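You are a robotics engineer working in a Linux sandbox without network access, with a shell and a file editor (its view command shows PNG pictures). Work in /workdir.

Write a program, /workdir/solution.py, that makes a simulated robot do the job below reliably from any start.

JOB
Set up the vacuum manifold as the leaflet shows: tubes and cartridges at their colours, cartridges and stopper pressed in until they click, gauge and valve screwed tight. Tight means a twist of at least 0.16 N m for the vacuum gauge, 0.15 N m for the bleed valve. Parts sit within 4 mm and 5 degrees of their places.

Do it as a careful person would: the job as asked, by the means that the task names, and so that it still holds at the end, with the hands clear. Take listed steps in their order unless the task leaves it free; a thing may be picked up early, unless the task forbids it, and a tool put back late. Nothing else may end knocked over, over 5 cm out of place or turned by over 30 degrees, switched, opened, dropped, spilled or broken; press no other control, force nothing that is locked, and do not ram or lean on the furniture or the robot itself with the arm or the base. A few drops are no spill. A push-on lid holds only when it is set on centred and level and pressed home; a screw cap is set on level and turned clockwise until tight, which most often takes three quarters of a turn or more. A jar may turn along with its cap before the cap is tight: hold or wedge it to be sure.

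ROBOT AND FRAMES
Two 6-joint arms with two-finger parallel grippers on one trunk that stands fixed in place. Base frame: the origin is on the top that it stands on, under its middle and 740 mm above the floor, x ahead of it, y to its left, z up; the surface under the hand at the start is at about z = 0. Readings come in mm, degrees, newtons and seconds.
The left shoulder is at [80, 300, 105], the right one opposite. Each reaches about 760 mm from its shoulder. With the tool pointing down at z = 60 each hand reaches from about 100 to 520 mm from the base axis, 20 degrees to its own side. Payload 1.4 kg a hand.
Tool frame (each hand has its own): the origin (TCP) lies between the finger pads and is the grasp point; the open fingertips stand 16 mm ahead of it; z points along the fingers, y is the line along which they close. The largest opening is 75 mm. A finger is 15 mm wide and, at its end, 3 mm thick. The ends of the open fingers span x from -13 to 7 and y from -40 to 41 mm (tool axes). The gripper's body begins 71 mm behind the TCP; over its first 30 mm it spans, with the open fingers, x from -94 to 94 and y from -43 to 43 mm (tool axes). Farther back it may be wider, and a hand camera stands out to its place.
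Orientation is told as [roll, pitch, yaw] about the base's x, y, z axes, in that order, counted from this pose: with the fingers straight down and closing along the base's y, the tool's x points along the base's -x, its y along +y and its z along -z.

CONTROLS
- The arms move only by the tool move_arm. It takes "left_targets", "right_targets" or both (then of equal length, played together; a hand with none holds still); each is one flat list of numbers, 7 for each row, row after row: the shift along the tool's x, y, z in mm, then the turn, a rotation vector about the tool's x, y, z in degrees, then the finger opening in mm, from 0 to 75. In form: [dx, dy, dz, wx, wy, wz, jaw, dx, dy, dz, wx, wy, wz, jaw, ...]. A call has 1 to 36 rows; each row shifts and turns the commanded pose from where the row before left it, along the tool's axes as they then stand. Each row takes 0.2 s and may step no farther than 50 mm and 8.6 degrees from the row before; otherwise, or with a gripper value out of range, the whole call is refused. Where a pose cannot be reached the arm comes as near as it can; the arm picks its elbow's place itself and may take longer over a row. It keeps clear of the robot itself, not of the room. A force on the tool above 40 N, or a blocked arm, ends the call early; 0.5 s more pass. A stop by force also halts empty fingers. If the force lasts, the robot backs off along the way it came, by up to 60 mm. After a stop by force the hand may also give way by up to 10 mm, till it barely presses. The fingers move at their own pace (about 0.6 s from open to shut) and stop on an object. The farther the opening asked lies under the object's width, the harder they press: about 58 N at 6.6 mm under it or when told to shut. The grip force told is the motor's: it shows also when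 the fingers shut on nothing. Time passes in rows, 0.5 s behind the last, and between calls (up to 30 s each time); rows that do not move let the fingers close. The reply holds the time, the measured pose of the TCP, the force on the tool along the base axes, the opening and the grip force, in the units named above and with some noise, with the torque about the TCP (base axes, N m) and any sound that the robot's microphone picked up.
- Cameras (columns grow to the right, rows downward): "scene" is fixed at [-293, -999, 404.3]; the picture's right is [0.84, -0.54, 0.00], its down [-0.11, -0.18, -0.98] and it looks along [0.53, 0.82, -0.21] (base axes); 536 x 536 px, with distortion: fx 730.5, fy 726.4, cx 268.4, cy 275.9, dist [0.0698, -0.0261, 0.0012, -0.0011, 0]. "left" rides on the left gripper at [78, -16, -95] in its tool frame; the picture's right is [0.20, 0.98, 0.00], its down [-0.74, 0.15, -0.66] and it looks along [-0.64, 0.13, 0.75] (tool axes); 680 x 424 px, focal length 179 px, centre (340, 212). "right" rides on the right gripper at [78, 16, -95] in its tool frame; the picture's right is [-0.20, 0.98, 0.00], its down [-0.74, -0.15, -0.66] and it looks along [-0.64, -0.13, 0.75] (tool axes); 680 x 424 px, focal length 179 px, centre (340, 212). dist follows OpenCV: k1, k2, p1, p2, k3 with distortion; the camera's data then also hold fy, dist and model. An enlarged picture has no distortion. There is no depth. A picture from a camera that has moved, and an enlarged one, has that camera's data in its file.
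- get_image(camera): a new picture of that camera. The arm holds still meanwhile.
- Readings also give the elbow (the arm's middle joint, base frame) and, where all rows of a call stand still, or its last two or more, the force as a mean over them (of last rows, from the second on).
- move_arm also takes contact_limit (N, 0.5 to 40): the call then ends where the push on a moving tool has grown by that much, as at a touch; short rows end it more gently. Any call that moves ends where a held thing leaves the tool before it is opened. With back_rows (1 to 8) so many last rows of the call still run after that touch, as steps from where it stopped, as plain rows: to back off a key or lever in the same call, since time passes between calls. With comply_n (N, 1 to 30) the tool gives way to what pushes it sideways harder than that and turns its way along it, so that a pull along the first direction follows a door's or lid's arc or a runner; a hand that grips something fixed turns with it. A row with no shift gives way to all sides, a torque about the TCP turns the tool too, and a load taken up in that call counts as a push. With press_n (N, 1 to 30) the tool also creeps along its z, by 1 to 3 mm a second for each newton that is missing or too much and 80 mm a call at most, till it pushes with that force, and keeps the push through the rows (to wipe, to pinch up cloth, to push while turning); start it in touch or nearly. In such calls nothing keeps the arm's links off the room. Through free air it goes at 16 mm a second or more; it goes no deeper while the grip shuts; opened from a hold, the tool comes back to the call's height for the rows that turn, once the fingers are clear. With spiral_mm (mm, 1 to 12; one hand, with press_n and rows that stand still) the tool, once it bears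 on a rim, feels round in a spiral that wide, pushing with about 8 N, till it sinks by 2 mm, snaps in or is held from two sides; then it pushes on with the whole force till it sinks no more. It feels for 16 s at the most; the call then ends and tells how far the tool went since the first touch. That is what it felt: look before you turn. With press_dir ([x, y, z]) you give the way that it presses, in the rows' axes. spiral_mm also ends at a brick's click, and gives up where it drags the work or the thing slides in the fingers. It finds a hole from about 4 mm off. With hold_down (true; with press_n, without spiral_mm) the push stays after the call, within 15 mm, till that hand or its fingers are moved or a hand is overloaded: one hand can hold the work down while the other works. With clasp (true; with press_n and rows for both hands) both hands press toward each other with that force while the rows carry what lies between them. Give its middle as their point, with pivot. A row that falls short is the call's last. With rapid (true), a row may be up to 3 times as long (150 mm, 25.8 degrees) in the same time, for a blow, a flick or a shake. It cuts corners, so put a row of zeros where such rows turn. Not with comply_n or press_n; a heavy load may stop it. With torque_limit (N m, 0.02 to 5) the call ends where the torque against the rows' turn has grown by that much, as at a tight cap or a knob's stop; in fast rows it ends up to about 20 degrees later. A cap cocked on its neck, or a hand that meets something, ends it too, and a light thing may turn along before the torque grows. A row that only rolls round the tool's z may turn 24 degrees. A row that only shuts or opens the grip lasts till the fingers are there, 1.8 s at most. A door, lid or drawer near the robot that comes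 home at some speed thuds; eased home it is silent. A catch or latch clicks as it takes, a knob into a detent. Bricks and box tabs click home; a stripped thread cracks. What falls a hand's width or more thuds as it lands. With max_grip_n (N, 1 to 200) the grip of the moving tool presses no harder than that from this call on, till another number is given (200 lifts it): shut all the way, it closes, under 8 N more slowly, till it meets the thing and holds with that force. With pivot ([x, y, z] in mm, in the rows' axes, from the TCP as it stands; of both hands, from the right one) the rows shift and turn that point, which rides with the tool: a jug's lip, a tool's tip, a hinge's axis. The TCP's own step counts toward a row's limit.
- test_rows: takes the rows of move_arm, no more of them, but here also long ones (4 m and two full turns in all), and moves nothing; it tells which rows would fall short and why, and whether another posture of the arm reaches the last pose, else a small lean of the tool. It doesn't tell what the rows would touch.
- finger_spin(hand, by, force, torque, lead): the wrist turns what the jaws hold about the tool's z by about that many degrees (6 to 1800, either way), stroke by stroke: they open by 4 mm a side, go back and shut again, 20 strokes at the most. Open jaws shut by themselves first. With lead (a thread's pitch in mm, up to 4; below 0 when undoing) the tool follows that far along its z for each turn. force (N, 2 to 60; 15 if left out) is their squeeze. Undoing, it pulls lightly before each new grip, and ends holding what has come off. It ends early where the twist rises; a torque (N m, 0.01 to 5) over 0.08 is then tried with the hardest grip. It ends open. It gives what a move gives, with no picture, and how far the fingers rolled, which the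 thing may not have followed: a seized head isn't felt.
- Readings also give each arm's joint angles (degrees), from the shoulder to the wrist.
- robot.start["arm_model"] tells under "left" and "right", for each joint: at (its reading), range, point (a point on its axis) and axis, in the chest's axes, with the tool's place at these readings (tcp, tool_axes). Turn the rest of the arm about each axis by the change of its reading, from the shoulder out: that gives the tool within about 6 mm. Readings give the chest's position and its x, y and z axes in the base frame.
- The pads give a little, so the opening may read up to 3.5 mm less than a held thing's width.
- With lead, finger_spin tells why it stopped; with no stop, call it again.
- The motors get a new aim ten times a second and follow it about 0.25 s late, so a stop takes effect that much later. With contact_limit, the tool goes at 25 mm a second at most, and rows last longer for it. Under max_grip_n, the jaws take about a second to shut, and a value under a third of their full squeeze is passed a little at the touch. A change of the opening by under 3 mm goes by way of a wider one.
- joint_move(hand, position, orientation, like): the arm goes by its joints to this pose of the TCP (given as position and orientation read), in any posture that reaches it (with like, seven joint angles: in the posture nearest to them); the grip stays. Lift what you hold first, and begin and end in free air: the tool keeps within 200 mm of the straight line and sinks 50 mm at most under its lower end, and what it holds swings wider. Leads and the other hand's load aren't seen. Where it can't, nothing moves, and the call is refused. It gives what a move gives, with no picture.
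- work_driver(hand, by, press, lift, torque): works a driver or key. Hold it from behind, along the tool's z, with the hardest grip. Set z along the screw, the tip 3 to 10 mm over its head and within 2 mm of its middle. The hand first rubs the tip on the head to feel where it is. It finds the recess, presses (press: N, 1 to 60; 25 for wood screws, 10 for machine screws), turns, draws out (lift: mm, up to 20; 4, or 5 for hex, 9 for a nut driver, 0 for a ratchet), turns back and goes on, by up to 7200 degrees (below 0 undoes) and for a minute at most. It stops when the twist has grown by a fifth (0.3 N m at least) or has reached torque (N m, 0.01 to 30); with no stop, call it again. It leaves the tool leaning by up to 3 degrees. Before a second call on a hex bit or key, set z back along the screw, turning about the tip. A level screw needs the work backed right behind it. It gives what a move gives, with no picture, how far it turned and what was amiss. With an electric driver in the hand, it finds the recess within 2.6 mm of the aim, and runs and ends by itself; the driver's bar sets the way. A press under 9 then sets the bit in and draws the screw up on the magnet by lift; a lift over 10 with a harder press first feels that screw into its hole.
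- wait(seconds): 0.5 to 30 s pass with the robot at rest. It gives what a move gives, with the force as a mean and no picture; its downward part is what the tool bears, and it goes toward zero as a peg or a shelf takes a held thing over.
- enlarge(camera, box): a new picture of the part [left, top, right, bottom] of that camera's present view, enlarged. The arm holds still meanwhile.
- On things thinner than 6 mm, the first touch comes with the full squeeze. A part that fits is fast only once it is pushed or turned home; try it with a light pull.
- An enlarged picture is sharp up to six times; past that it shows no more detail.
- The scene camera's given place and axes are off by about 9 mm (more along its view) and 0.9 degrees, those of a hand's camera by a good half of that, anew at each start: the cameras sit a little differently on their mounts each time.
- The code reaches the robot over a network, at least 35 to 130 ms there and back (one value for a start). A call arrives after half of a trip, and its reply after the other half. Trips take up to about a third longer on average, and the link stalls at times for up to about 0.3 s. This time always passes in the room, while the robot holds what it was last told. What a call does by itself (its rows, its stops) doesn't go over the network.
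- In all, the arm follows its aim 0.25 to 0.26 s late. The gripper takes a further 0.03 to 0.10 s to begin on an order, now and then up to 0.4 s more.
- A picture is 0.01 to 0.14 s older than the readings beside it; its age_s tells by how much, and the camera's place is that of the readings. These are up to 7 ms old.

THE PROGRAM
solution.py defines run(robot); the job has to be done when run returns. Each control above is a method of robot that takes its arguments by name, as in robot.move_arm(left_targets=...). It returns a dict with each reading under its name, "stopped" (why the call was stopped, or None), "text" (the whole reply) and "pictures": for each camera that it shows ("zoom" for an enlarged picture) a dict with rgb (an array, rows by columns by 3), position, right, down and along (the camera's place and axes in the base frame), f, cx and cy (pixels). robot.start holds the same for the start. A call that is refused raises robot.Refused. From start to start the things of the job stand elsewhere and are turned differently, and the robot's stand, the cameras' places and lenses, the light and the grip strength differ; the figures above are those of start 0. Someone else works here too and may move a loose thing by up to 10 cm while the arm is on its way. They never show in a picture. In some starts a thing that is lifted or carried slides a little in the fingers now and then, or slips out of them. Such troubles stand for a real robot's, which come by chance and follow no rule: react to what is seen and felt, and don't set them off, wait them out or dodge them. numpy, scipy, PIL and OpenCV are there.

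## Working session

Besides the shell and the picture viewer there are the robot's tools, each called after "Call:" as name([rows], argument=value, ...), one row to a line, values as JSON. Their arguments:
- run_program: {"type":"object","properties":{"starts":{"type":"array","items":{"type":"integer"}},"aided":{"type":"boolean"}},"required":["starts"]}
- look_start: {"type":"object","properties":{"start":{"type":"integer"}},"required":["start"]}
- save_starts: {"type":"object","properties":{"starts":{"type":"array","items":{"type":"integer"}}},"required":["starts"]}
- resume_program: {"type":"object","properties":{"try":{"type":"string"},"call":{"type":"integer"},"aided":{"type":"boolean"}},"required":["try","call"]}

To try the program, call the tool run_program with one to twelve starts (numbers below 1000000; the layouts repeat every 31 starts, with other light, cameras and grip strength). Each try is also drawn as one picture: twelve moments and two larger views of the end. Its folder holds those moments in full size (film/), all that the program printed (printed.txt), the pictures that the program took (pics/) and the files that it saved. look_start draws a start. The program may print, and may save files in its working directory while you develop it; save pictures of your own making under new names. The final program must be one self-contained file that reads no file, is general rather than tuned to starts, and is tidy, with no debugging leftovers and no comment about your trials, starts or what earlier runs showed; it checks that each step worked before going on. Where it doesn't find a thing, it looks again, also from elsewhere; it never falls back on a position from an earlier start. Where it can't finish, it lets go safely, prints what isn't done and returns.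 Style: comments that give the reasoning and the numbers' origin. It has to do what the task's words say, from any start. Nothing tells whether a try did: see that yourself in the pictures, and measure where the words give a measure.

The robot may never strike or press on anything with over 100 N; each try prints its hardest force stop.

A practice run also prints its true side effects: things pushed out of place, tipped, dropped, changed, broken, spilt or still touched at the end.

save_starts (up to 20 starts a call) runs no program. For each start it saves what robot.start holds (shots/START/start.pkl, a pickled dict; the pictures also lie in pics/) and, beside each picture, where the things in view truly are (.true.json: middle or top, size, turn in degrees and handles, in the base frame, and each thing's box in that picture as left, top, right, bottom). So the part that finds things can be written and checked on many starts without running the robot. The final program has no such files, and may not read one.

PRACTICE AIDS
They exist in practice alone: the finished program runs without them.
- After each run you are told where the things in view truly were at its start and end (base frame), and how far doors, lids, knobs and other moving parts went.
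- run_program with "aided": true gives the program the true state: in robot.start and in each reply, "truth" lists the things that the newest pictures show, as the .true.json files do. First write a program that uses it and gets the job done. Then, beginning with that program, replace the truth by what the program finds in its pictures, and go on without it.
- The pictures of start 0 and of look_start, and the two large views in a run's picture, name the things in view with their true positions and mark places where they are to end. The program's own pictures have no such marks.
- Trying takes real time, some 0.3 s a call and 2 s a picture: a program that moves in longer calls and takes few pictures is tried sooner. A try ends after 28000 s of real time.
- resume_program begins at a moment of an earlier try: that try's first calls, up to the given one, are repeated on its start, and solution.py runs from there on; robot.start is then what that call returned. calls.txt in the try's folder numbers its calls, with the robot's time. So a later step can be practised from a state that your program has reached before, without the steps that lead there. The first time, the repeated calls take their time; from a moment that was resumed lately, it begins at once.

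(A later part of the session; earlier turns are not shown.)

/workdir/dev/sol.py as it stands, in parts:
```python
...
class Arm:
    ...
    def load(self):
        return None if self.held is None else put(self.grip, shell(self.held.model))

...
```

```bash
cd /workdir; python3 - <<'EOF'
import json,glob
for s in (21,22,23,24,26):
    seen={}
    for f in glob.glob(f'shots/{s}/pics/*.true.json'):
        d=json.load(open(f))
        L=d if isinstance(d,list) else d.get('things',d)
        for t in L:
            seen[(t['name'],tuple(t.get('middle',t.get('top',[]))))]=(t,f.split('_')[-1])
    print('==',s)
    for k,(t,f) in seen.items():
        if any(w in k[0] for w in ('stopcock','gauge','valve','stopper','block')) or s in (22,26): print(f,{a:b for a,b in t.items() if a not in('handles',)})
EOF
```

```text
== 21
left.true.json {'name': 'stopcock', 'centre': [196.0, -167.0, 6.0], 'size': [13.0, 22.0, 49.0], 'yaw': 12.0, 'tilt': 90, 'foot_top_z': [-2.0, 15.0]}
== 22
left.true.json {'name': 'collection rack', 'centre': [251.0, 570.0, 53.0], 'size': [200.0, 82.0, 105.0], 'yaw': 104.0, 'tilt': 0, 'foot_top_z': [0.0, 105.0], 'box': [527, 0, 680, 109]}
left.true.json {'name': 'manifold lid', 'centre': [483.0, 577.0, 22.0], 'size': [228.0, 108.0, 44.0], 'yaw': -52.0, 'tilt': 0, 'foot_top_z': [0.0, 44.0], 'box': [420, 168, 602, 257]}
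left.true.json {'name': 'red collection tube', 'centre': [446.0, -70.0, 54.0], 'size': [16.0, 16.0, 100.0], 'yaw': -90.0, 'tilt': 0, 'foot_top_z': [4.0, 104.0]}
left.true.json {'name': 'stopcock', 'centre': [653.0, -78.0, 6.0], 'size': [13.0, 22.0, 49.0], 'yaw': -143.0, 'tilt': 90, 'foot_top_z': [-2.0, 15.0], 'box': [120, 232, 129, 242]}
left.true.json {'name': 'yellow collection tube', 'centre': [446.0, -158.0, 54.0], 'size': [16.0, 16.0, 100.0], 'yaw': -90.0, 'tilt': 0, 'foot_top_z': [4.0, 104.0]}
left.true.json {'name': 'green collection tube', 'centre': [446.0, 18.0, 54.0], 'size': [16.0, 16.0, 100.0], 'yaw': -90.0, 'tilt': 0, 'foot_top_z': [4.0, 104.0], 'box': [0, 141, 100, 188]}
left.true.json {'name': 'blue collection tube', 'centre': [446.0, -114.0, 54.0], 'size': [16.0, 16.0, 100.0], 'yaw': -90.0, 'tilt': 0, 'foot_top_z': [4.0, 104.0]}
left.true.json {'name': 'purple collection tube', 'centre': [446.0, -26.0, 54.0], 'size': [16.0, 16.0, 100.0], 'yaw': -90.0, 'tilt': 0, 'foot_top_z': [4.0, 104.0], 'box': [0, 134, 55, 164]}
left.true.json {'name': 'red cartridge', 'centre': [283.0, -97.0, 9.0], 'size': [21.0, 21.0, 76.0], 'yaw': 17.0, 'tilt': 88, 'foot_top_z': [-3.0, 21.0]}
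left.true.json {'name': 'yellow cartridge', 'centre': [462.0, 93.0, 9.0], 'size': [21.0, 21.0, 76.0], 'yaw': 89.0, 'tilt': 88, 'foot_top_z': [-3.0, 21.0], 'box': [170, 132, 201, 190]}
left.true.json {'name': 'green cartridge', 'centre': [397.0, -235.0, 9.0], 'size': [21.0, 21.0, 76.0], 'yaw': 99.0, 'tilt': 88, 'foot_top_z': [-3.0, 21.0]}
left.true.json {'name': 'blue cartridge', 'centre': [398.0, -26.0, 42.0], 'size': [21.0, 21.0, 76.0], 'yaw': 90.0, 'tilt': 0, 'foot_top_z': [4.0, 80.0], 'box': [0, 85, 11, 100]}
== 23
left.true.json {'name': 'stopcock', 'centre': [448.0, 129.0, 6.0], 'size': [13.0, 22.0, 49.0], 'yaw': 58.0, 'tilt': 90, 'foot_top_z': [-2.0, 15.0], 'box': [186, 145, 209, 175]}
left.true.json {'name': 'port stopper', 'centre': [188.0, -229.0, 8.0], 'size': [15.0, 15.0, 41.0], 'yaw': -126.0, 'tilt': 90, 'foot_top_z': [0.0, 15.0]}
== 24
left.true.json {'name': 'stopcock', 'centre': [215.0, 21.0, 6.0], 'size': [13.0, 22.0, 49.0], 'yaw': -55.0, 'tilt': 90, 'foot_top_z': [-2.0, 15.0]}
== 26
left.true.json {'name': 'collection rack', 'centre': [241.0, 470.0, 53.0], 'size': [200.0, 82.0, 105.0], 'yaw': -92.0, 'tilt': 0, 'foot_top_z': [0.0, 105.0], 'box': [462, 0, 680, 103]}
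left.true.json {'name': 'manifold lid', 'centre': [424.0, 492.0, 22.0], 'size': [228.0, 108.0, 44.0], 'yaw': 82.0, 'tilt': 0, 'foot_top_z': [0.0, 44.0], 'box': [386, 127, 581, 244]}
left.true.json {'name': 'red collection tube', 'centre': [462.0, -73.0, 54.0], 'size': [16.0, 16.0, 100.0], 'yaw': -90.0, 'tilt': 0, 'foot_top_z': [4.0, 104.0]}
left.true.json {'name': 'stopcock', 'centre': [130.0, 88.0, 6.0], 'size': [13.0, 22.0, 49.0], 'yaw': -95.0, 'tilt': 90, 'foot_top_z': [-2.0, 15.0]}
left.true.json {'name': 'yellow collection tube', 'centre': [463.0, -161.0, 54.0], 'size': [16.0, 16.0, 100.0], 'yaw': -90.0, 'tilt': 0, 'foot_top_z': [4.0, 104.0]}
left.true.json {'name': 'green collection tube', 'centre': [462.0, 15.0, 54.0], 'size': [16.0, 16.0, 100.0], 'yaw': -90.0, 'tilt': 0, 'foot_top_z': [4.0, 104.0], 'box': [0, 151, 99, 198]}
left.true.json {'name': 'blue collection tube', 'centre': [463.0, -117.0, 54.0], 'size': [16.0, 16.0, 100.0], 'yaw': -90.0, 'tilt': 0, 'foot_top_z': [4.0, 104.0]}
left.true.json {'name': 'purple collection tube', 'centre': [462.0, -29.0, 54.0], 'size': [16.0, 16.0, 100.0], 'yaw': -90.0, 'tilt': 0, 'foot_top_z': [4.0, 104.0], 'box': [0, 142, 58, 175]}
left.true.json {'name': 'red cartridge', 'centre': [415.0, -117.0, 42.0], 'size': [21.0, 21.0, 76.0], 'yaw': 90.0, 'tilt': 0, 'foot_top_z': [4.0, 80.0]}
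left.true.json {'name': 'yellow cartridge', 'centre': [465.0, 89.0, 9.0], 'size': [21.0, 21.0, 76.0], 'yaw': -60.0, 'tilt': 88, 'foot_top_z': [-3.0, 21.0], 'box': [143, 131, 205, 185]}
left.true.json {'name': 'green cartridge', 'centre': [337.0, -241.0, 9.0], 'size': [21.0, 21.0, 76.0], 'yaw': -169.0, 'tilt': 88, 'foot_top_z': [-3.0, 21.0]}
left.true.json {'name': 'blue cartridge', 'centre': [414.0, -29.0, 42.0], 'size': [21.0, 21.0, 76.0], 'yaw': 90.0, 'tilt': 0, 'foot_top_z': [4.0, 80.0], 'box': [0, 91, 18, 112]}
```

```bash
cd /workdir; sed -n 1,345p src/g_find.py
```

```text
# ---------------------------------------------------------------------------------------------
# Finding things

LANDMARKS = {"lid": lid_model(), "rack": rack_model(), "stand": stand_model(), "block": block_model(),
             "tank": tank_model()}
# What the job needs besides: (kind, colour) -> model, count.
PARTS = {**{("tube", c): (tube_model(c), 1) for c in COLOURS},
         **{("cartridge", c): (cartridge_model(c), 1) for c in COLOURS},
         ("gauge", None): (gauge_model(), 1), ("valve", None): (valve_model(), 1),
         ("stopcock", None): (stopcock_model(), 5), ("stopper", None): (stopper_model(), 1)}
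# Postures from which a hand looks over the table: drawn in and high, the wrist turned to one side
# or the other so that the camera looks down. Those turned farthest toward a wall come last.
LOOKOUTS = {1: [(-17, -25, 86, 82, 58, 104), (6, -17, 76, 79, 152, -102), (41, -30, 107, 83, 141, -106),
                (30, -20, 92, 82, 54, 95), (-45, -36, 95, 82, 57, 106), (-30, -22, 92, 81, 140, -104),
                (-75, -25, 102, 80, 56, 104)],
            -1: [(-3, -10, 89, 82, 51, 80), (20, -26, 100, 82, 141, -104), (46, -29, 115, 82, 131, -108),
                 (30, -20, 92, 82, 54, 95), (-25, -22, 92, 81, 140, -104), (-56, -23, 96, 83, 56, 107)]}
TOPS = {"block": BLOCK_TOP, "stand": STAND_TOP, "lid": LID_TOP, "rack": RACK_TOP}
TILES = [(0, 0, 360, 224), (320, 0, 680, 224), (0, 200, 360, 424), (320, 200, 680, 424)]


def bounds(model, pose):
    points = np.vstack(model.pieces)
    return put(pose, corners(points.min(0), points.max(0)))


def poses_from_marks(model, shot, z=0.0):
    """Upright poses at the height z at which most of the model's row of marks meets patches of their paint."""
    spots = np.array([spot for spot, _ in model.marks], float)
    paints = [[paint] if paint else COLOURS for _, paint in model.marks]
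    patches = {}
    for paint in {p for options in paints for p in options}:
        uv, area = shot.blobs(paint, 3)
        points = shot.on_plane(uv, z + spots[0, 2])
        size = area * (put(inv(shot.cam), points)[:, 2] / shot.f) ** 2
        keep = (size < (70 if paint == "black" else 700)) & (norm(points - shot.cam[:3, 3], axis=1) < 900)
        patches[paint] = points[keep & ~shot.sample(shot.robot, uv)][:80]
    found = [np.vstack([patches[p] for p in options]) for options in paints]
    poses = []
    for i, j in itertools.permutations(range(len(spots)), 2):
        span = spots[j, 0] - spots[i, 0]
        if span > 60:
            ratio = norm(found[j] - found[i][:, None], axis=2) / span
            for a, b in np.argwhere(abs(ratio - 1) < 0.09):
                a, b = found[i][a], found[j][b]
                pose = slide((a + b) / 2) @ turn(Z, heading(b - a)) @ slide(-(spots[i] + spots[j]) / 2)
                misses = vec(*[norm(f - p, axis=1).min(initial=99) for f, p in zip(found, put(pose, spots))])
                if (misses < 9).sum() >= 4:
                    poses.append((np.minimum(misses, 12).sum(), pose))
    distinct = []
    for _, pose in sorted(poses, key=lambda p: p[0]):
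        if all(max(distance(pose, other)) > 15 for other in distinct):
            distinct.append(pose)
    return distinct[:4]


def fit_landmark(model, shot, pose, slack):
    """Fit of a large thing that may be slack mm from where it is expected."""
    scale = shot.f / norm(pose[:3, 3] - shot.cam[:3, 3])
    spread = sigmas(12, 12, 12, 2, 2, 3)
    starts = [pose]
    if slack > 3:
        towards = unit(shot.cam[:3, 3] - pose[:3, 3])
        guesses = [slide(towards * d * slack) @ pose @ turn(Z, a) for d in (0, -0.6, 0.6) for a in (0, -2.5, 2.5)]
        starts = [p for _, p in sorted((shifted(model, shot, g, slack * scale, 3) for g in guesses),
                                       key=lambda t: -t[0])[:3]]
    fit = max((refine(model, [shot], start, start, spread) for start in starts), key=lambda f: f.good)
    if model.contour and fit.count:  # a faint contour is about three times less sure than a sharp edge
        fit.information = fit.information / 9
    return fit


def rest_axes(model, pose):
    """Frame at a lying part's middle, with x along it and z up."""
    middle, axis = put(pose, (0, 0, model.length / 2)), pose[:3, 2]
    return slide(middle) @ turn(Z, heading(axis) if abs(axis[2]) < 0.9 else 0)


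def scale_at(shot, pose):
    """Pixels to the mm."""
    return shot.f / max(put(inv(shot.cam), pose[:3, 3])[2], 50)


def spun(model, rest, place_at, count):
    """A part at rest, turned all round its patch; place_at tells where that is if it is at a given height."""
    spot = put(rest, (0, 0, model.patch[1]))
    yaws = np.linspace(0, 360, max(1, round(count * norm(rest[:2, 2]))), endpoint=False)
    return slide(place_at(spot[2])) @ turn(Z, yaws) @ slide(-spot) @ rest


def ranged(model, first, second, pose):
    """(score, pose) after the shift along the first picture's sight line that best suits the second."""
    score, moved = shifted(model, second, pose, 12 * scale_at(second, pose), 3)
    ray, other = (unit(pose[:3, 3] - shot.cam[:3, 3]) for shot in (first, second))
    across = ray - (ray @ other) * other
    return score, slide(ray * ((moved - pose)[:3, 3] @ across) / (across @ across + 0.01)) @ pose


def fit_part(model, shot, guesses, slack, loose=1.0, seated=False):
    """Best fit among the guesses of a slim part at rest, with the share of its paints that show."""
    tries = sorted((shifted(model, shot, g, slack * scale_at(shot, g)) + (g,) for g in guesses), key=lambda t: -t[0])
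    fits = []
    for _, start, guess in tries[:3]:
        middle, eye = put(start, (0, 0, model.length / 2)), shot.cam[:3, 3]
        rise = put(guess, (0, 0, model.length / 2))[2] - middle[2]
        standing = abs(guess[2, 2]) > 0.9
        if not standing or eye[2] - middle[2] > 0.6 * norm(eye - middle):  # back to its height, along the sight line
            start = slide((eye - middle) * rise / (eye - middle)[2]) @ start
        spread = sigmas(5, 5, 0.7 * loose, 0.7, 0.7, 10) if standing else sigmas(5, 5, 0.7 * loose, 5, 0.7 * loose, 8)
        prior, axes = start, rest_axes(model, start)
        if seated:  # its hole fixes it better than one picture does
            prior, axes, spread = guess, slide(guess[:3, 3]), sigmas(0.5, 0.5, 1, 0.6, 0.6, 10)
        fit = refine(model, [shot], start, prior, spread, axes, (10, 8, 6, 4, 3, 2, 2))
        fit.paint = float(paint_score(model, shot, fit.pose))
        fits.append(fit)
    return max(fits, key=lambda f: f.good + 0.5 * f.paint)


def lever_evidence(model, shot, pose):
    """Above zero if a stopcock's lever shows where this pose has it, below if it should show and does not."""
    spots = put(pose, LEVER)
    seen = shot.sees(spots) & ~hidden(LEVER, put(inv(pose), shot.cam[:3, 3]), model.solids[:5], -0.5)
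    return (shot.sample(shot.mask("orange"), shot.project(spots)) - 0.35)[seen].sum()


def stands_out(model, shot, fit):
    """Whether a lying stopper has little black along its flanks: any dark hollow would meet half its edges."""
    spots = [(x, s * (7.5 if x < 0 else 12.5), 0) for x in (-19, -15, -11, -7, 4, 8, 12, 16) for s in (1, -1)]
    black = shot.sample(shot.mask("black"), shot.project(put(rest_axes(model, fit.pose), spots))).mean()
    return black < 2 * (fit.good - 0.47)


def convincing(fit, seated=False, expected=False):
    """Less is asked of a fit in a hole, where it had little freedom to meet edges by chance, and of one where
    the thing was known to be: there its paints may be in the shade."""
    good = fit.good + 0.12 * seated
    if expected:
        return fit.count > 30 and good > 0.55 and good + 0.5 * fit.paint > 0.8
    return fit.count > 30 and good > 0.55 and fit.paint > 0.5 - 0.3 * (good > 0.85) and good + 0.5 * fit.paint > 1.03


class Finder:
    """Keeps the room's things up to date from the hands' pictures."""

    def __init__(self, arms, room, calibration):
        self.arms, self.room, self.calibration = arms, room, calibration
        self.overview = []  # the wide pictures that the map is made from

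    # Large things

    def register(self, thing, z):
        thing.landmark = self.calibration.landmark(thing.pose, z)
        thing.pose = self.calibration.places[thing.landmark]

    def recalibrate(self, shots=()):
        """Solves anew. Whatever stands in a landmark moves along with it."""
        errors = self.calibration.solve()
        for thing in self.room.things:
            if thing.landmark is not None:
                self.relocate(thing, self.calibration.places[thing.landmark])
        for shot in shots:
            shot.cam = self.calibration.camera(shot.side, shot.q, shot.read)
        return errors

    def relocate(self, thing, pose):
        motion, thing.pose = pose @ inv(thing.pose), pose
        for other in self.room.things:
            if other.seat is thing and other.landmark is None:
                self.relocate(other, motion @ other.pose)

    def screen(self, shot, *subjects):
        """Lets all things but the subjects hide what is behind them in a picture."""
        back, middle = inv(shot.cam), vec(0, 0, 0)
        for thing in self.room.things:
            uv = shot.project(bounds(thing.model, thing.pose))
            if thing not in subjects and (uv.max(0) > 0).all() and (uv.min(0) < shot.size).all():
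                shot.screens += [planes @ inv(back @ thing.pose) for planes in thing.model.solids
                                 if (planes @ (*put(inv(back @ thing.pose), middle), 1)).max() > 2]
        return shot

    def in_view(self, arm, points):
        """The share of the points that the hand's camera has in view, past its own fingers."""
        uv, ahead = arm.pixels(points)
        screens = [hull(piece) for piece in hand_pieces(arm.width)]
        return (ahead & (uv > 0).all(1) & (uv < (680, 424)).all(1)
                & ~hidden(put(inv(arm.tool), points), arm.eye[:3, 3], screens, -1.0)).mean()

    def sight(self, arm, thing, slack):
        """Fits a large thing in a new picture. Returns the picture and the fit, or None."""
        if (arm.tool @ arm.eye)[2, 3] < thing.pose[2, 3] + TOPS.get(thing.kind, 0) + 25:  # its top is seen edge-on
            return None
        shot = self.screen(arm.zoom(bounds(thing.model, thing.pose), slack + 4), thing)
        fit = fit_landmark(thing.model, shot, thing.pose, slack)
        self.show(thing.name, thing.model, shot, fit)  #dbg
        # Locked on to the wrong hole of a row, a fit reaches 0.5. A glimpse of one end has to fit all but fully.
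        if fit.count > 0.25 * sum(map(len, thing.model.points)):
            return (shot, fit) if fit.good > (0.6 if thing.kind in ("stand", "tank") else 0.68) else None
        return (shot, fit) if fit.count > 70 and fit.good > 0.85 and slack <= 6 else None

    def acquaint(self, things, reach=700):
        """Lets each arm see the large things within its reach from two sides.

        Only things that both have seen tie the arms together; untied, they disagree by up to 4 cm.
        """
        for arm in self.arms:
            near = [t for t in things if t.landmark is not None and norm(t.pose[:3, 3] - arm_base(arm.side)) < reach]
            for thing in sorted(near, key=lambda t: norm(t.pose[:3, 3] - arm_base(arm.side))):
                def views():
                    return [put(thing.pose, inv(seen)[:3, 3]) for side, _, _, number, seen, _ in self.calibration.sightings
                            if side == arm.side and number == thing.landmark]

                before = views()
                with contextlib.suppress(Trouble):
                    while len(views()) < 2 and len(before) < 3:
                        arm.other.stand_aside()
                        self.look_at(arm, put(thing.pose, np.vstack(thing.model.points)[::16]), 260, before)
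                        before.append((arm.tool @ arm.eye)[:3, 3])
                        seen = self.sight(arm, thing, 12 if views() or thing.kind == "tank" else 45)
                        if seen:
                            self.calibration.add(seen[0], thing.landmark, seen[1])
                            say("   tie", arm.name, thing.name, seen[1].pose[:3, 3] - thing.pose[:3, 3], self.recalibrate()[-1].round(1))  #dbg
                            self.recalibrate()

    def spot_landmarks(self, arm, shots):
        """Measures the known large things in view, and seeks by their marks those that are missing or moved."""
        for kind, model in LANDMARKS.items():
            thing, seen = self.room.one(kind), None
            if thing is not None:
                if (norm(thing.pose[:2, 3] - arm.tool[:2, 3]) > 560
                        or self.in_view(arm, put(thing.pose, np.vstack(model.points)[::9])) < 0.55):
                    continue
                sightings = sum(s[0] == arm.side for s in self.calibration.sightings)
                seen = self.sight(arm, thing, 28 if sightings < 3 else 14)
            if not seen and kind != "tank" and (thing is None or thing.seat is None):
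                thing = thing or Thing(kind, model, EYE)
                seen = self.sight_by_marks(arm, thing, shots)
                if seen:
                    self.room.things += [thing] * (thing not in self.room.things)
                    self.register(thing, 0.0)
            if seen and thing.landmark is not None:
                self.calibration.add(seen[0], thing.landmark, seen[1])
                self.recalibrate(shots)

    def sight_by_marks(self, arm, thing, shots):
        """Takes a large thing to where its marks show on the table, if a closer picture bears that out."""
        before = thing.pose
        rough = [fit_landmark(thing.model, shot, pose, 10) for shot in shots for pose in poses_from_marks(thing.model, shot)]
        for fit in sorted((f for f in rough if f.good > 0.6), key=lambda f: -f.good)[:2]:
            self.relocate(thing, levelled(fit.pose, fit.pose[2, 3]))
            seen = self.sight(arm, thing, 12)
            if seen and seen[1].pose[2, 2] > 0.99 and abs(seen[1].pose[2, 3]) < 28:
                self.relocate(thing, levelled(seen[1].pose, 0))
                return seen
        self.relocate(thing, before)
        return None

    def tank_guesses(self, shots):
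        """Places where the pictures agree on a rectangle of faint edges at the height of the tank's rim."""
        step = 2.5
        grid = np.stack(np.meshgrid(np.arange(100, 620, step), np.arange(-500, 900, step), [TANK_TOP],
                                    indexing="ij"), -1)[:, :, 0]
        points = grid.reshape(-1, 3)
        total, views = np.zeros((2, len(points))), np.zeros(len(points))
        known = [put(t.pose, p) for t in self.room.things for p in t.model.pieces]
        for shot in shots:
            uv = shot.project(points)
            seen = np.flatnonzero(shot.inside(uv, 3) & (put(inv(shot.cam), points)[:, 2] > 20)
                                  & (norm(points - shot.cam[:3, 3], axis=1) < 2.4 * (shot.cam[2, 3] - TANK_TOP)))
            seen = seen[~shot.sample(shot.robot | silhouette(shot, known, 3), uv[seen])]
            maps, (u, v) = shot.edge_maps("rgb", 1, 0.022), np.rint(uv[seen]).astype(int).T
            for k, axis in enumerate((X, Y)):
                along = shot.project(points[seen] + axis) - uv[seen]
                direction = np.rint(np.arctan2(-along[:, 0], along[:, 1]) * 8 / np.pi).astype(int) % 8
                total[k, seen] += maps[direction, v, u]
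            views[seen] += 1
            shot.cache.clear()
        evidence = (total / (views + 1)).reshape((2,) + grid.shape[:2]).astype("f")
        # The table shows through the tank.
        floor = self.room.floor[tuple(np.rint((grid[..., :2] - GRID[0, 0]) / CELL).astype(int).T)].T
        floor = cv2.blur(floor.astype("f"), (80, 32)) > 0.6
        guesses = []
        for yaw in range(-114, -65, 2):
            score = 0
            for k, (a, b) in enumerate((((111, 0, 0), (0, 40, 0)), ((0, 51, 0), (100, 0, 0)))):
                for s in (1, -1):
                    spots = put(turn(Z, yaw), s * vec(*a) + np.linspace(-1, 1, 30)[:, None] * b)
                    kernel = np.zeros((101, 101), "f")
                    np.add.at(kernel, tuple((np.rint(spots[:, :2] / step).astype(int) + 50).T), 1 / 30)
                    score = score + np.sqrt(np.maximum(cv2.filter2D(evidence[k], -1, kernel,
                                                                    borderType=cv2.BORDER_CONSTANT), 0))
            guesses.append(((score * floor).max(), upright(*points[(score * floor).argmax(), :2], 0, yaw)))
        return [pose for _, pose in sorted(guesses, key=lambda g: -g[0])]

    def find_tank(self):
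        model, tried = LANDMARKS["tank"], []
        for guess in self.tank_guesses(self.overview):
            if len(tried) == 3 or any(distance(guess, other)[0] < 15 for other in tried):
                continue
            tried.append(guess)
            arm, shots = min(self.arms, key=lambda a: abs(guess[1, 3] - arm_base(a.side)[1])), []
            for _ in range(3):
                with contextlib.suppress(Trouble):
                    self.look_at(arm, put(guess, np.vstack(model.points)[::16]), 300, [s.cam[:3, 3] for s in shots])
                    shots.append(self.screen(arm.zoom(bounds(model, guess), 10)))
                    self.spot_landmarks(arm, [])
            if len(shots) < 2:
                continue
            self.recalibrate(shots)
            fit = refine(model, shots, guess, guess, sigmas(6, 6, 0.5, 0.1, 0.1, 3), reaches=(12, 9, 6, 4, 3, 2, 2))
            fits = [fit_landmark(model, shot, fit.pose, 0) for shot in shots]
            for shot, single in zip(shots, fits):  #dbg
                self.show("tank", model, shot, single)  #dbg
            if np.median([f.good for f in fits]) > 0.65:
                tank = Thing("tank", model, fit.pose)
                self.room.things.append(tank)
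                self.register(tank, 0.0)
                for shot, single in zip(shots, fits):
                    self.calibration.add(shot, tank.landmark, single)
                self.recalibrate()
                return

    # Looking around

    def look_at(self, arm, points, reach, avoid=(), along=-Z):
        """Takes the camera to about reach mm from the points, with them in view, away from earlier places."""
        middle = points.mean(0)
        r = arm.random.uniform(-1, 1, (6, 4000))
        rays = unit(np.c_[r[0], r[1], -0.45 - 0.6 * abs(r[2])])
        aims = unit(np.c_[1.0 * r[3], -0.68 + 0.33 * r[4], np.ones(4000)])  # above the fingers in the picture
        spins = Rotation.from_rotvec(rays * np.pi * r[5, :, None]) * Rotation.from_rotvec(
            unit(np.cross(aims, rays)) * np.radians(angle_between(aims, rays))[:, None])
        ranges = reach * arm.random.uniform(0.8, 2.2, 4000)
        cameras = frame(spins.as_matrix(), middle - rays * ranges[:, None])
        q = inverse(arm.side, cameras @ inv(arm.eye))
        score = -ranges / reach - angle_between(rays, along) / 35 - norm((q - arm.q) * JOINT_REACH, axis=1) / 2000
        for place in avoid:
            score += np.minimum(angle_between(place - middle, -rays), 35) / 25
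        tools, order = cameras @ inv(arm.eye), np.flatnonzero(margin(q) > 6)
        order = order[arm.lowest(tools[order], arm.width, arm.load) > OVERHEAD + 12]
        order = order[np.argsort(-score[order])][:150]
        if len(order):
            order = order[arm.clearance(tools[order], arm.width, arm.load) > ROOMY + 5]
        screens = [hull(put(inv(arm.eye), piece)) for piece in hand_pieces(arm.width)]
        solids = [planes @ inv(t.pose) for t in self.room.things if t.landmark is not None for planes in t.model.solids]
        for k in order[:40]:
```

```bash
cd /workdir; sed -n '345,378p;399,403p;440,447p;483,510p;543,860p' src/g_find.py
```

```text
        for k in order[:40]:
            local = put(inv(cameras[k]), points)
            seen = (abs(local[:, :2]) < local[:, 2:] * (1.8, 1.12)).all(1) & ~hidden(local, np.zeros(3), screens, -3.0)
            score[k] += 5 * (seen & ~hidden(points, cameras[k, :3, 3], solids, 2.0)).mean()
        for k in sorted(order[:40], key=lambda k: -score[k])[:3]:
            try:
                return arm.travel(q[k])
            except Trouble:
                continue
        raise Trouble("no place to look from")

    def scan(self, arm):
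        """Takes a wide picture for the map, and enlarged ones of where it shows the table. Returns these."""
        wide = arm.picture()
        wide.robot = arm.robot_mask(wide)
        bare = wide.mask("table") & ~wide.robot
        shots = [arm.picture(box) for box in TILES if bare[box[1]:box[3], box[0]:box[2]].mean() > 0.06]
        for shot in shots:
            shot.robot = arm.robot_mask(shot)
        self.spot_landmarks(arm, [wide] + shots)
        self.overview = self.overview[:13] + (self.overview[13:] + [wide])[-10:]
        for shot in [wide] + shots:
            shot.cache.clear()
        return shots

    def survey(self):
        """Looks over the table from the lookouts. Returns the enlarged pictures."""
        tiles = []
        for number in range(max(map(len, LOOKOUTS.values()))):
            for arm in self.arms:
                for q in np.array(LOOKOUTS[arm.side][number:number + 1], float):
                    if arm.clearance(forward(arm.side, q[None]), 0)[0] > ROOMY:
                        with contextlib.suppress(Trouble):
                            arm.jaw = 0.0
    # Small things

    def missing(self):
        return [key for key, (_, count) in PARTS.items() if len(self.room.of_kind(*key)) < count]

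                     if (abs(put(inv(thing.pose), point))[:2] < thing.model.bulk[0][1][:2]).all()), 0.0)

    def landing(self, shot, uv, height):
        """Where a pixel's sight line is so high above what lies under it."""
        for _, top in self.tops():
            if self.support(shot.on_plane(uv, top + height)) == top:
                return shot.on_plane(uv, top + height)
        return shot.on_plane(uv, height)

    def plausible(self, thing):
        """Whether a new thing is clear of the known ones."""
        return thing.middle[2] > self.support(thing.middle) and all(
            norm(t.middle - thing.middle) > 10 for t in self.room.things)

    def identify(self, shot, key, place=None):
        """Seeks a part in a picture: standing in a hole, or lying near the place. Returns it and its fit, or None."""
        model, found = PARTS[key][0], []
        for fixture, pose, depth in self.holes(key[0]) + [s for s in self.sockets(*key) if s[0].done]:
            if (self.room.vacant(pose) and shot.sees(put(pose, [(0, 0, model.length * 0.7)]), 10)[0]
                    and paint_score(model, shot, pose) > 0.3):
                found.append((fit_part(model, shot, [pose], 4, seated=True), fixture, depth))
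        for uv in self.patches(shot, model, place, 30) if place is not None else ():
            guesses = np.concatenate([spun(model, rest, lambda z: self.landing(shot, uv, z), 30) for rest in model.rests])
            guesses = guesses[np.argsort(-paint_score(model, shot, guesses))[:60 if key[0] == "gauge" else 14]]
            found.append((fit_part(model, shot, guesses, 9, loose=2), None, 0.0))
        for fit, fixture, depth in sorted(found, key=lambda f: -f[0].good - 0.5 * f[0].paint)[:2]:
            self.show(f"{key}", model, shot, fit)  #dbg
            thing = Thing(key[0], model, fit.pose, key[1])
            thing.seat, thing.depth = fixture, depth
            if (convincing(fit, fixture is not None and key[1] is not None) and self.plausible(thing)
                    and (key[0] != "stopper" or fixture is not None or stands_out(model, shot, fit))):
                return thing, fit
        return None

    def identify_propped(self, shots, key, place):
        """Seeks a part in any attitude: it may lean on something, or lie on top of it. That takes two pictures."""

    def nearest_arm(self, place):
        return min([a for a in self.arms if a.held is None] or self.arms, key=lambda a: norm(place - arm_base(a.side)))

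    def close_up(self, points, before, along, fixture=None):
        """An enlarged picture of the points, taken along about that line and from another side than before; or None."""
        arm = self.nearest_arm(points.mean(0))
        ray = points.mean(0) - (arm.tool @ arm.eye)[:3, 3]
        if before or self.in_view(arm, points) < 1 or norm(ray) > 340 or angle_between(ray, along) > 30:
            try:
                self.look_at(arm, points, 220, before, along)
            except Trouble:
                return None
        if fixture is not None:  # measured from the same posture, its holes are where they show
            self.check_large(arm, fixture, 12)
        before.append((arm.tool @ arm.eye)[:3, 3])
        return self.screen(arm.zoom(points, 5))

    def search_holes(self, fixture, place, keys, spread, views):
        """Looks for the missing parts among keys in a fixture's holes. Their bands show from the front, not from above."""
        points, before = place + corners((-spread, -spread, 0), (spread, spread, 15)), []
        for _ in range(views):
            shot = self.close_up(points, before, unit(X - Z), fixture) if set(keys) & set(self.missing()) else None
            for key in keys if shot else ():
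                shot.pale = 0.55 if fixture.seat else 1.0
                found = self.identify(shot, key) if key in self.missing() else None
                self.room.things += found[:1] if found else ()

    def search_place(self, place, keys, views):
        """Looks for one of the parts among keys that lies at a place. Next to a large thing it may not lie flat."""
        points, before, shots, best = place + corners((-60, -60, 0), (60, 60, 15)), [], [], []
        cramped = bulk_distance(place[None], np.zeros(1), [b for t in self.room.things if t.kind in LANDMARKS
                                                           for b in t.bulk()], 100)[0] < 35
        for _ in range(max(views, 2 * cramped)):
            shots += filter(None, [self.close_up(points, before, -Z)])
            for key in keys if shots else ():
                best += filter(None, [self.identify(shots[-1], key, place)])
                if len(shots) > 1 and not any(fit.good > 0.8 for _, fit in best):
                    best += filter(None, [self.identify_propped(shots[-2:], key, place)])
                if any(fit.good > 0.8 for _, fit in best):
                    break
            if any(fit.good > 0.8 or not cramped or len(shots) > 1 for _, fit in best):
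                break
        self.room.things += [thing for thing, _ in sorted(best, key=lambda pair: (0.5 - pair[1].good) * pair[1].count)[:1]]

    def follow_seeds(self, shots, views):
        """Looks closely at each patch that could be a missing part."""
        for paint, place, _ in self.seeds(shots):
            keys = [key for key in self.missing() if PARTS[key][0].patch[0] == paint]
            taken = bulk_distance(place[None], np.zeros(1), [b for t in self.room.things if t.kind not in LANDMARKS
                                                             for b in t.bulk()])[0] < 4
            if keys and not taken and min(norm(place - arm_base(a.side)) for a in self.arms) < 740:
                say("seed", paint, place.round())  #dbg
                self.search_place(place, keys[::-1], views)

    def find_parts(self, shots, views):
        """Looks into the fixtures' holes, then at each patch that could be a missing part."""
        for kinds, height in ((("tube",), 80), (("cartridge",), 55), (("gauge", "valve"), 30)):
            holes = [hole for kind in kinds for hole in self.holes(kind)]
            if holes:
                self.search_holes(holes[0][0], np.mean([pose[:3, 3] for _, pose, _ in holes], 0) + height * Z,
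                                  [key for key in PARTS if key[0] in kinds], 100, views + (kinds[0] == "tube"))
        self.room.chart(self.overview)
        self.follow_seeds(shots, views)

    def find_all(self):
        """Surveys the table until everything is found, each time from more sides."""
        tiles = []
        for views in (1, 2, 3):
            tiles += self.sweep() if self.overview else self.survey()
            if self.room.one("tank") is None and self.calibration.sightings:
                self.acquaint(self.room.things)
                self.recalibrate(self.overview)
                self.room.chart(self.overview)
                self.find_tank()
                self.acquaint(self.room.of_kind("tank"), 560)
                self.recalibrate(self.overview + tiles)
            self.find_parts(tiles, views)
            self.recalibrate(self.overview)
            self.room.chart(self.overview)
            if not self.missing() and all(self.room.one(kind) for kind in LANDMARKS):
                return
            print("missing", self.missing(), [k for k in LANDMARKS if not self.room.one(k)])  #dbg

    # Things that have been moved or dropped

    def look_again(self, thing):
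        """Looks at a thing's place from up to two other sides. Returns whether it is there."""
        arm = self.nearest_arm(thing.middle)
        before, large = [(arm.tool @ arm.eye)[:3, 3]], thing.kind in LANDMARKS
        points = put(thing.pose, np.vstack(thing.model.pieces)[::3])
        for _ in range(2):
            try:
                self.look_at(arm, points, 260 if large else 190, before, -Z if thing.seat is None else unit(X - 1.5 * Z))
            except Trouble:
                break
            before.append((arm.tool @ arm.eye)[:3, 3])
            if self.check(arm, thing, 12):
                thing.fresh = True
                return True
        return False

    def look_around(self, place, before):
        """A picture of all within 140 mm of a place, from a new side."""
        arm, points = self.nearest_arm(place), place + corners((-140, -140, 0), (140, 140, 1))
        self.look_at(arm, place + (points - place) * 0.7, 300, before)
        shot = arm.zoom(points, 0)
        shot.robot = arm.robot_mask(shot)
        before.append(shot.cam[:3, 3])
        return arm, shot

    def search_large(self, thing):
        """Finds a large thing again by its marks."""
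        before, tank = [], self.room.one("tank")
        for _ in range(3):
            arm, shot = self.look_around(thing.middle * (1, 1, 0), before)
            for seat, z in ((None, 0.0), (tank, IN_TANK[thing.kind])):
                for guess in poses_from_marks(thing.model, shot, z):
                    fit = fit_landmark(thing.model, shot, guess, 10)
                    if fit.good > 0.6 and (seat is None or norm(fit.pose[:2, 3] - tank.pose[:2, 3]) < 40):
                        self.relocate(thing, levelled(fit.pose, z))
                        thing.landmark, thing.seat, thing.depth = None, seat, seat and TANK_TOP - z or 0.0
                        if self.check_large(arm, thing) or self.look_again(thing):
                            return self.room.chart(self.overview + [shot])

    def refind(self, thing, dropped):
        """Finds a thing again: at its place, around it, then anywhere."""
        seat = thing.seat
        if seat is not None and seat.kind != "tank" and not self.look_again(seat):
            self.search_large(seat)
        if not dropped and self.look_again(thing):
            return self.acquaint([thing], 560)
        if thing.kind == "tank":
            self.room.things.remove(thing)
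            self.overview = []
            self.find_all()
            self.room.things += [thing] * (self.room.one("tank") is None)
            return None
        if thing.kind in LANDMARKS:
            self.search_large(thing)
            thing.done &= thing.seat is not None
            return self.follow_rack()
        self.room.things.remove(thing)
        place, key, before = thing.middle * (1, 1, 0), (thing.kind, thing.colour), []
        place[2] = self.support(place) + 10
        for fixture, pose, _ in self.holes(thing.kind) + self.sockets(*key):
            if norm(pose[:2, 3] - thing.pose[:2, 3]) < 12:  # it may have slid into the hole under it
                self.search_holes(fixture, put(pose, (0, 0, thing.model.length - 20)), [key], 40, 2)
        for views in (1, 2):
            if key in self.missing():
                self.search_place(place, [key], views)
            if key in self.missing():
                with contextlib.suppress(Trouble):
                    self.follow_seeds([self.look_around(place, before)[1]], views)
        if key in self.missing():
            self.find_all()

    # Things that are being worked with

    def check_large(self, arm, thing, slack=6.0):
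        """Measures a large thing anew from where the hand is. Returns its fit, or None if it does not show there."""
        seen = self.sight(arm, thing, slack)
        if not seen:
            return None
        shot, fit = seen
        if thing.landmark is not None and norm(put(fit.pose, fit.points) - put(thing.pose, fit.points), axis=1).mean() < 5:
            self.calibration.add(shot, thing.landmark, fit)
            residual = self.recalibrate()[-1]
            say("   residual", residual.round(1))  #dbg
            if residual < 6.5:
                return fit
            self.calibration.sightings.pop()
        if fit.count > 0.25 * sum(map(len, thing.model.points)):  # it has been moved
            height = thing.pose[2, 3] if thing.landmark is None else self.calibration.heights[thing.landmark]
            say("   anew", thing.name, fit.pose[:3, 3] - thing.pose[:3, 3])  #dbg
            self.relocate(thing, levelled(fit.pose, height))
            self.register(thing, height)
            self.calibration.add(shot, thing.landmark, fit)
            self.follow_rack()
        self.recalibrate()
        return fit

    def touched(self, thing):
        """The fixtures that a loose part lies against."""
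        points = put(thing.pose, shell(thing.model, 5))
        return [t for t in self.room.things if t.kind in ("block", "stand") and thing.seat is None
                and thing.kind not in LANDMARKS and bulk_distance(points, np.zeros(len(points)), t.bulk()).min() < 5]

    def came_along(self, arm, fixture):
        """Whether a fixture has risen with the part that was lifted off it: by 9 mm, that tips it by 3 degrees or more."""
        shot = self.screen(arm.zoom(bounds(fixture.model, fixture.pose), 10), fixture)
        fit = fit_landmark(fixture.model, shot, fixture.pose, 8)
        self.show("along " + fixture.name, fixture.model, shot, fit)  #dbg
        rise = put(fit.pose @ inv(fixture.pose), arm.held.middle)[2] - arm.held.middle[2]
        say("   along", round(rise, 1), angle_between(fit.pose[:3, 2], Z).round(1))  #dbg
        return fit.count > 60 and fit.good > 0.6 and rise > 4 and angle_between(fit.pose[:3, 2], Z) > 1.8

    def follow_rack(self):
        """The rack in the tank shows better than the tank does: if it has been moved by more than its play, so has that."""
        tank, rack = self.room.one("tank"), self.room.one("rack")
        if rack is not None and rack.done and norm(rack.pose[:2, 3] - tank.pose[:2, 3]) > 12:
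            tank.pose = levelled(rack.pose, 0)
            self.register(tank, 0.0)

    def check(self, arm, thing, slack=6.0):
        """Measures a resting thing anew from where the hand is. Returns whether it is still there."""
        if thing.kind in LANDMARKS:
            return bool(self.check_large(arm, thing, slack))
        seated = thing.seat is not None and bool(self.check_large(arm, thing.seat, slack))
        shot = self.screen(arm.zoom(bounds(thing.model, thing.pose), slack + 6), thing)
        guesses, banded = [thing.pose], seated and thing.colour is not None
        shot.pale = 0.55 if thing.seat is not None and thing.colour else 1.0
        if thing.seat is None and abs(thing.pose[2, 2]) < 0.8:
            axes = rest_axes(thing.model, thing.pose)
            guesses += [axes @ turn(Z, a) @ inv(axes) @ thing.pose for a in (-7, 7)]
        elif thing.kind == "stopcock":
            guesses += [thing.pose @ turn(Z, a) for a in (-9, 9)]
        fit = fit_part(thing.model, shot, guesses, slack, 2.0, seated)
        if thing.kind == "stopcock":
            poses = fit.pose @ turn(Z, vec(0, 180))
            evidence = [lever_evidence(thing.model, shot, pose) for pose in poses]
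            say("   lever", np.round(evidence, 1), "yaw", round(heading(fit.pose[:3, 0]), 1))  #dbg
            fit.pose = poses[int(evidence[1] > evidence[0] + 1)]
            fit.paint = max(fit.paint, float(paint_score(thing.model, shot, fit.pose)))
        self.show(thing.name, thing.model, shot, fit)  #dbg
        there = convincing(fit, banded, expected=True)
        if there:
            say("   moved by", fit.pose[:3, 3] - thing.pose[:3, 3], "tilt", angle_between(fit.pose[:3, 2], thing.pose[:3, 2]).round(1))  #dbg
            thing.pose = fit.pose
        return there

    def check_grip(self, arm, shot=None):
        """Measures how the held thing sits in the fingers. Returns whether it shows there.

        Fits that agree are averaged; one that tells of a slip has to be clearly the better one.
        """
        thing, tool, point = arm.held, arm.tool, arm.choice.point
        if arm.choice.makeshift:
            return False
        shot = shot or self.screen(arm.zoom(bounds(thing.model, tool @ arm.grip), 8), thing)
        # The pads fix it along y; it can slide along them and swing between them.
        axes, before, fits = tool @ slide(point), tool @ arm.grips[0], []
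        large = thing.kind in LANDMARKS
        spread = sigmas(1.2, 0.5, 1.2, 1, 3, 4) if large else sigmas(1.2, 0.5, 1.2, 1, 0.9, 1.5)

        def change(fit):
            box = bounds(thing.model, EYE)
            return norm(put(fit.pose, box) - put(tool @ arm.grip, box), axis=1).max() * bool(arm.grips[1:])

        def worth(fit):
            """A swing shows at the tip, and hardly anywhere else."""
            return (fit.good * min(fit.count / 100, 1) + 0.35 * fit.tip * (not large) - min(0.02 * change(fit), 0.12)
                    - np.dot((0.004, 0.012), np.minimum(distance(fit.pose, before), (10, 6))))

        small_swings = (0, -1.7, 1.7, -3.5, 3.5, -5.5, 5.5)
        wide_swings = (0, -3, 3, -7, 7, -11, 11, -16, 16, -21, 21, -27, 27, -34, 34)
        for swings, slips, count in ((small_swings, (0,), 7), (wide_swings, (0, 3, -3, -7, -12), 6)):
            guesses = [axes @ turn(Y, a) @ inv(axes) @ before @ slide(0, 0, d) for a in swings for d in slips]
            tries = sorted((shifted(thing.model, shot, g, 8) + (g,) for g in guesses), key=lambda t: -t[0])
            fits += [refine(thing.model, [shot], start, guess, spread, axes, (6, 4, 3, 2, 2))
                     for _, start, guess in [(0, tool @ arm.grip, tool @ arm.grip)] + tries[:count]]
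            best = max(fits, key=worth)
            if best.good > 0.7 and (large or best.tip > 0.4):
                break
        self.show("held " + thing.name, thing.model, shot, best)  #dbg
        if best.count < 25 or best.good < 0.5:
            return False
        delta = log6(slide(-point) @ inv(tool) @ best.pose @ inv(arm.grip) @ slide(point))  #dbg
        say("   grip changed", delta[:3], np.degrees(delta[3:]), "t", round(best.tip, 2), "tip", best.pose[:3, 3] - put(tool, arm.grip[:3, 3]), "SLIP" * int(change(best) > 3))  #dbg
        seen = inv(tool) @ best.pose
        arm.grips = [seen, seen] if change(best) > 3 else arm.grips + [seen]
        arm.grip = seen @ exp6(log6(inv(seen) @ np.array(arm.grips[1:])).mean(0))
        thing.pose = tool @ arm.grip
        return True

    def take_aim(self, arm, seat, pose):
        """Measures the held part and its hole in one close picture. Returns the pose as it shows there."""
        thing = arm.held
        under = [t for t in self.room.of_kind("stopcock")
                 if thing.kind == "cartridge" and t.seat is seat and norm(t.pose[:2, 3] - pose[:2, 3]) < 6]
        points = np.vstack([bounds(thing.model, thing.pose), put(pose, corners((-25, -25, -25 * len(under)), (25, 25, 0)))])
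        shot = self.screen(arm.zoom(points, 6), thing, seat, *under)
        self.check_grip(arm, shot)
        shot.screens += [hull(put(inv(shot.cam) @ thing.pose, piece)) for piece in thing.model.pieces]
        fit = refine(seat.model, [shot], seat.pose, seat.pose, sigmas(1, 1, 0.7, 0.25, 0.25, 0.4), reaches=(6, 4, 3, 2, 2))
        if fit.good < 0.8:  # it is farther off than that fit reaches
            start = shifted(seat.model, shot, seat.pose, 7 * shot.f / norm(pose[:3, 3] - shot.cam[:3, 3]))[1]
            other = refine(seat.model, [shot], start, seat.pose, sigmas(2.5, 2.5, 1.5, 0.5, 0.5, 1))
            fit = other if other.good > fit.good + 0.04 else fit
        self.show("aim " + seat.name, seat.model, shot, fit)  #dbg
        if fit.count > 40 and fit.good < 0.45:
            raise Lost(seat, "does not show under the " + thing.name)
        seen = fit.pose @ inv(seat.pose) @ pose if fit.good > 0.6 else pose
        say("   aim changed", seen[:3, 3] - pose[:3, 3])  #dbg
        shot.screens += [planes @ inv(seat.pose) @ shot.cam for planes in seat.model.solids]
        for stopcock in under:  # it stands a little loosely in its port
            guess = frame(stopcock.pose[:3, :3], seen[:3, 3] - SOCKET * Z)
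            start = shifted(stopcock.model, shot, guess, 4, 1)[1]
            fit = refine(stopcock.model, [shot], start, guess, sigmas(0.6, 0.6, 0.4, 0.4, 0.4, 3), reaches=(4, 3, 2, 2))
            self.show("aim stopcock", stopcock.model, shot, fit)  #dbg
            say("   socket changed", put(fit.pose, SOCKET * Z) - seen[:3, 3])  #dbg
            if fit.count > 40 and fit.good < 0.4:
                raise Lost(stopcock, "does not show under the " + thing.name)
            if fit.count > 20 and fit.good > 0.55:
                seen = frame(seen[:3, :3], put(fit.pose, SOCKET * Z))
        return seen
```

Call:
look_start(start=26)

```text
time: 0.0
left_position: [398.6, 297.7, 128.5]
left_orientation: [-0.3, -0.2, 0.3]
left_contact_force: [-1.6, -1.1, -0.8]
left_ft_torque: [0.0, -0.03, 0.0]
left_width: 74.9
left_grasp_force: 0.1
left_joint angles: [0.2, 24.8, 0.0, 73.4, 81.6, 89.7, 0.4]
left_elbow: [191.1, 300.0, 345.1]
right_position: [399.0, -297.2, 102.9]
right_orientation: [0.3, -0.4, -0.3]
right_contact_force: [0.3, 0.9, -0.2]
right_ft_torque: [0.03, 0.01, -0.03]
right_width: 74.9
right_grasp_force: 0.1
right_joint angles: [0.2, 24.5, 0.0, 79.7, 75.5, 89.7, 0.5]
right_elbow: [189.1, -299.2, 345.0]
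chest position: [0.0, 0.1, 104.9]
chest axes: [[1.0, 0.0, 0.0], [0.0, 1.0, 0.0], [0.0, 0.0, 1.0]]
head pan, tilt: [19.6, 55.2]
pictures: runs/044_start26/pics/000_scene.png, runs/044_start26/pics/000_right.png, runs/044_start26/pics/000_left.png
```

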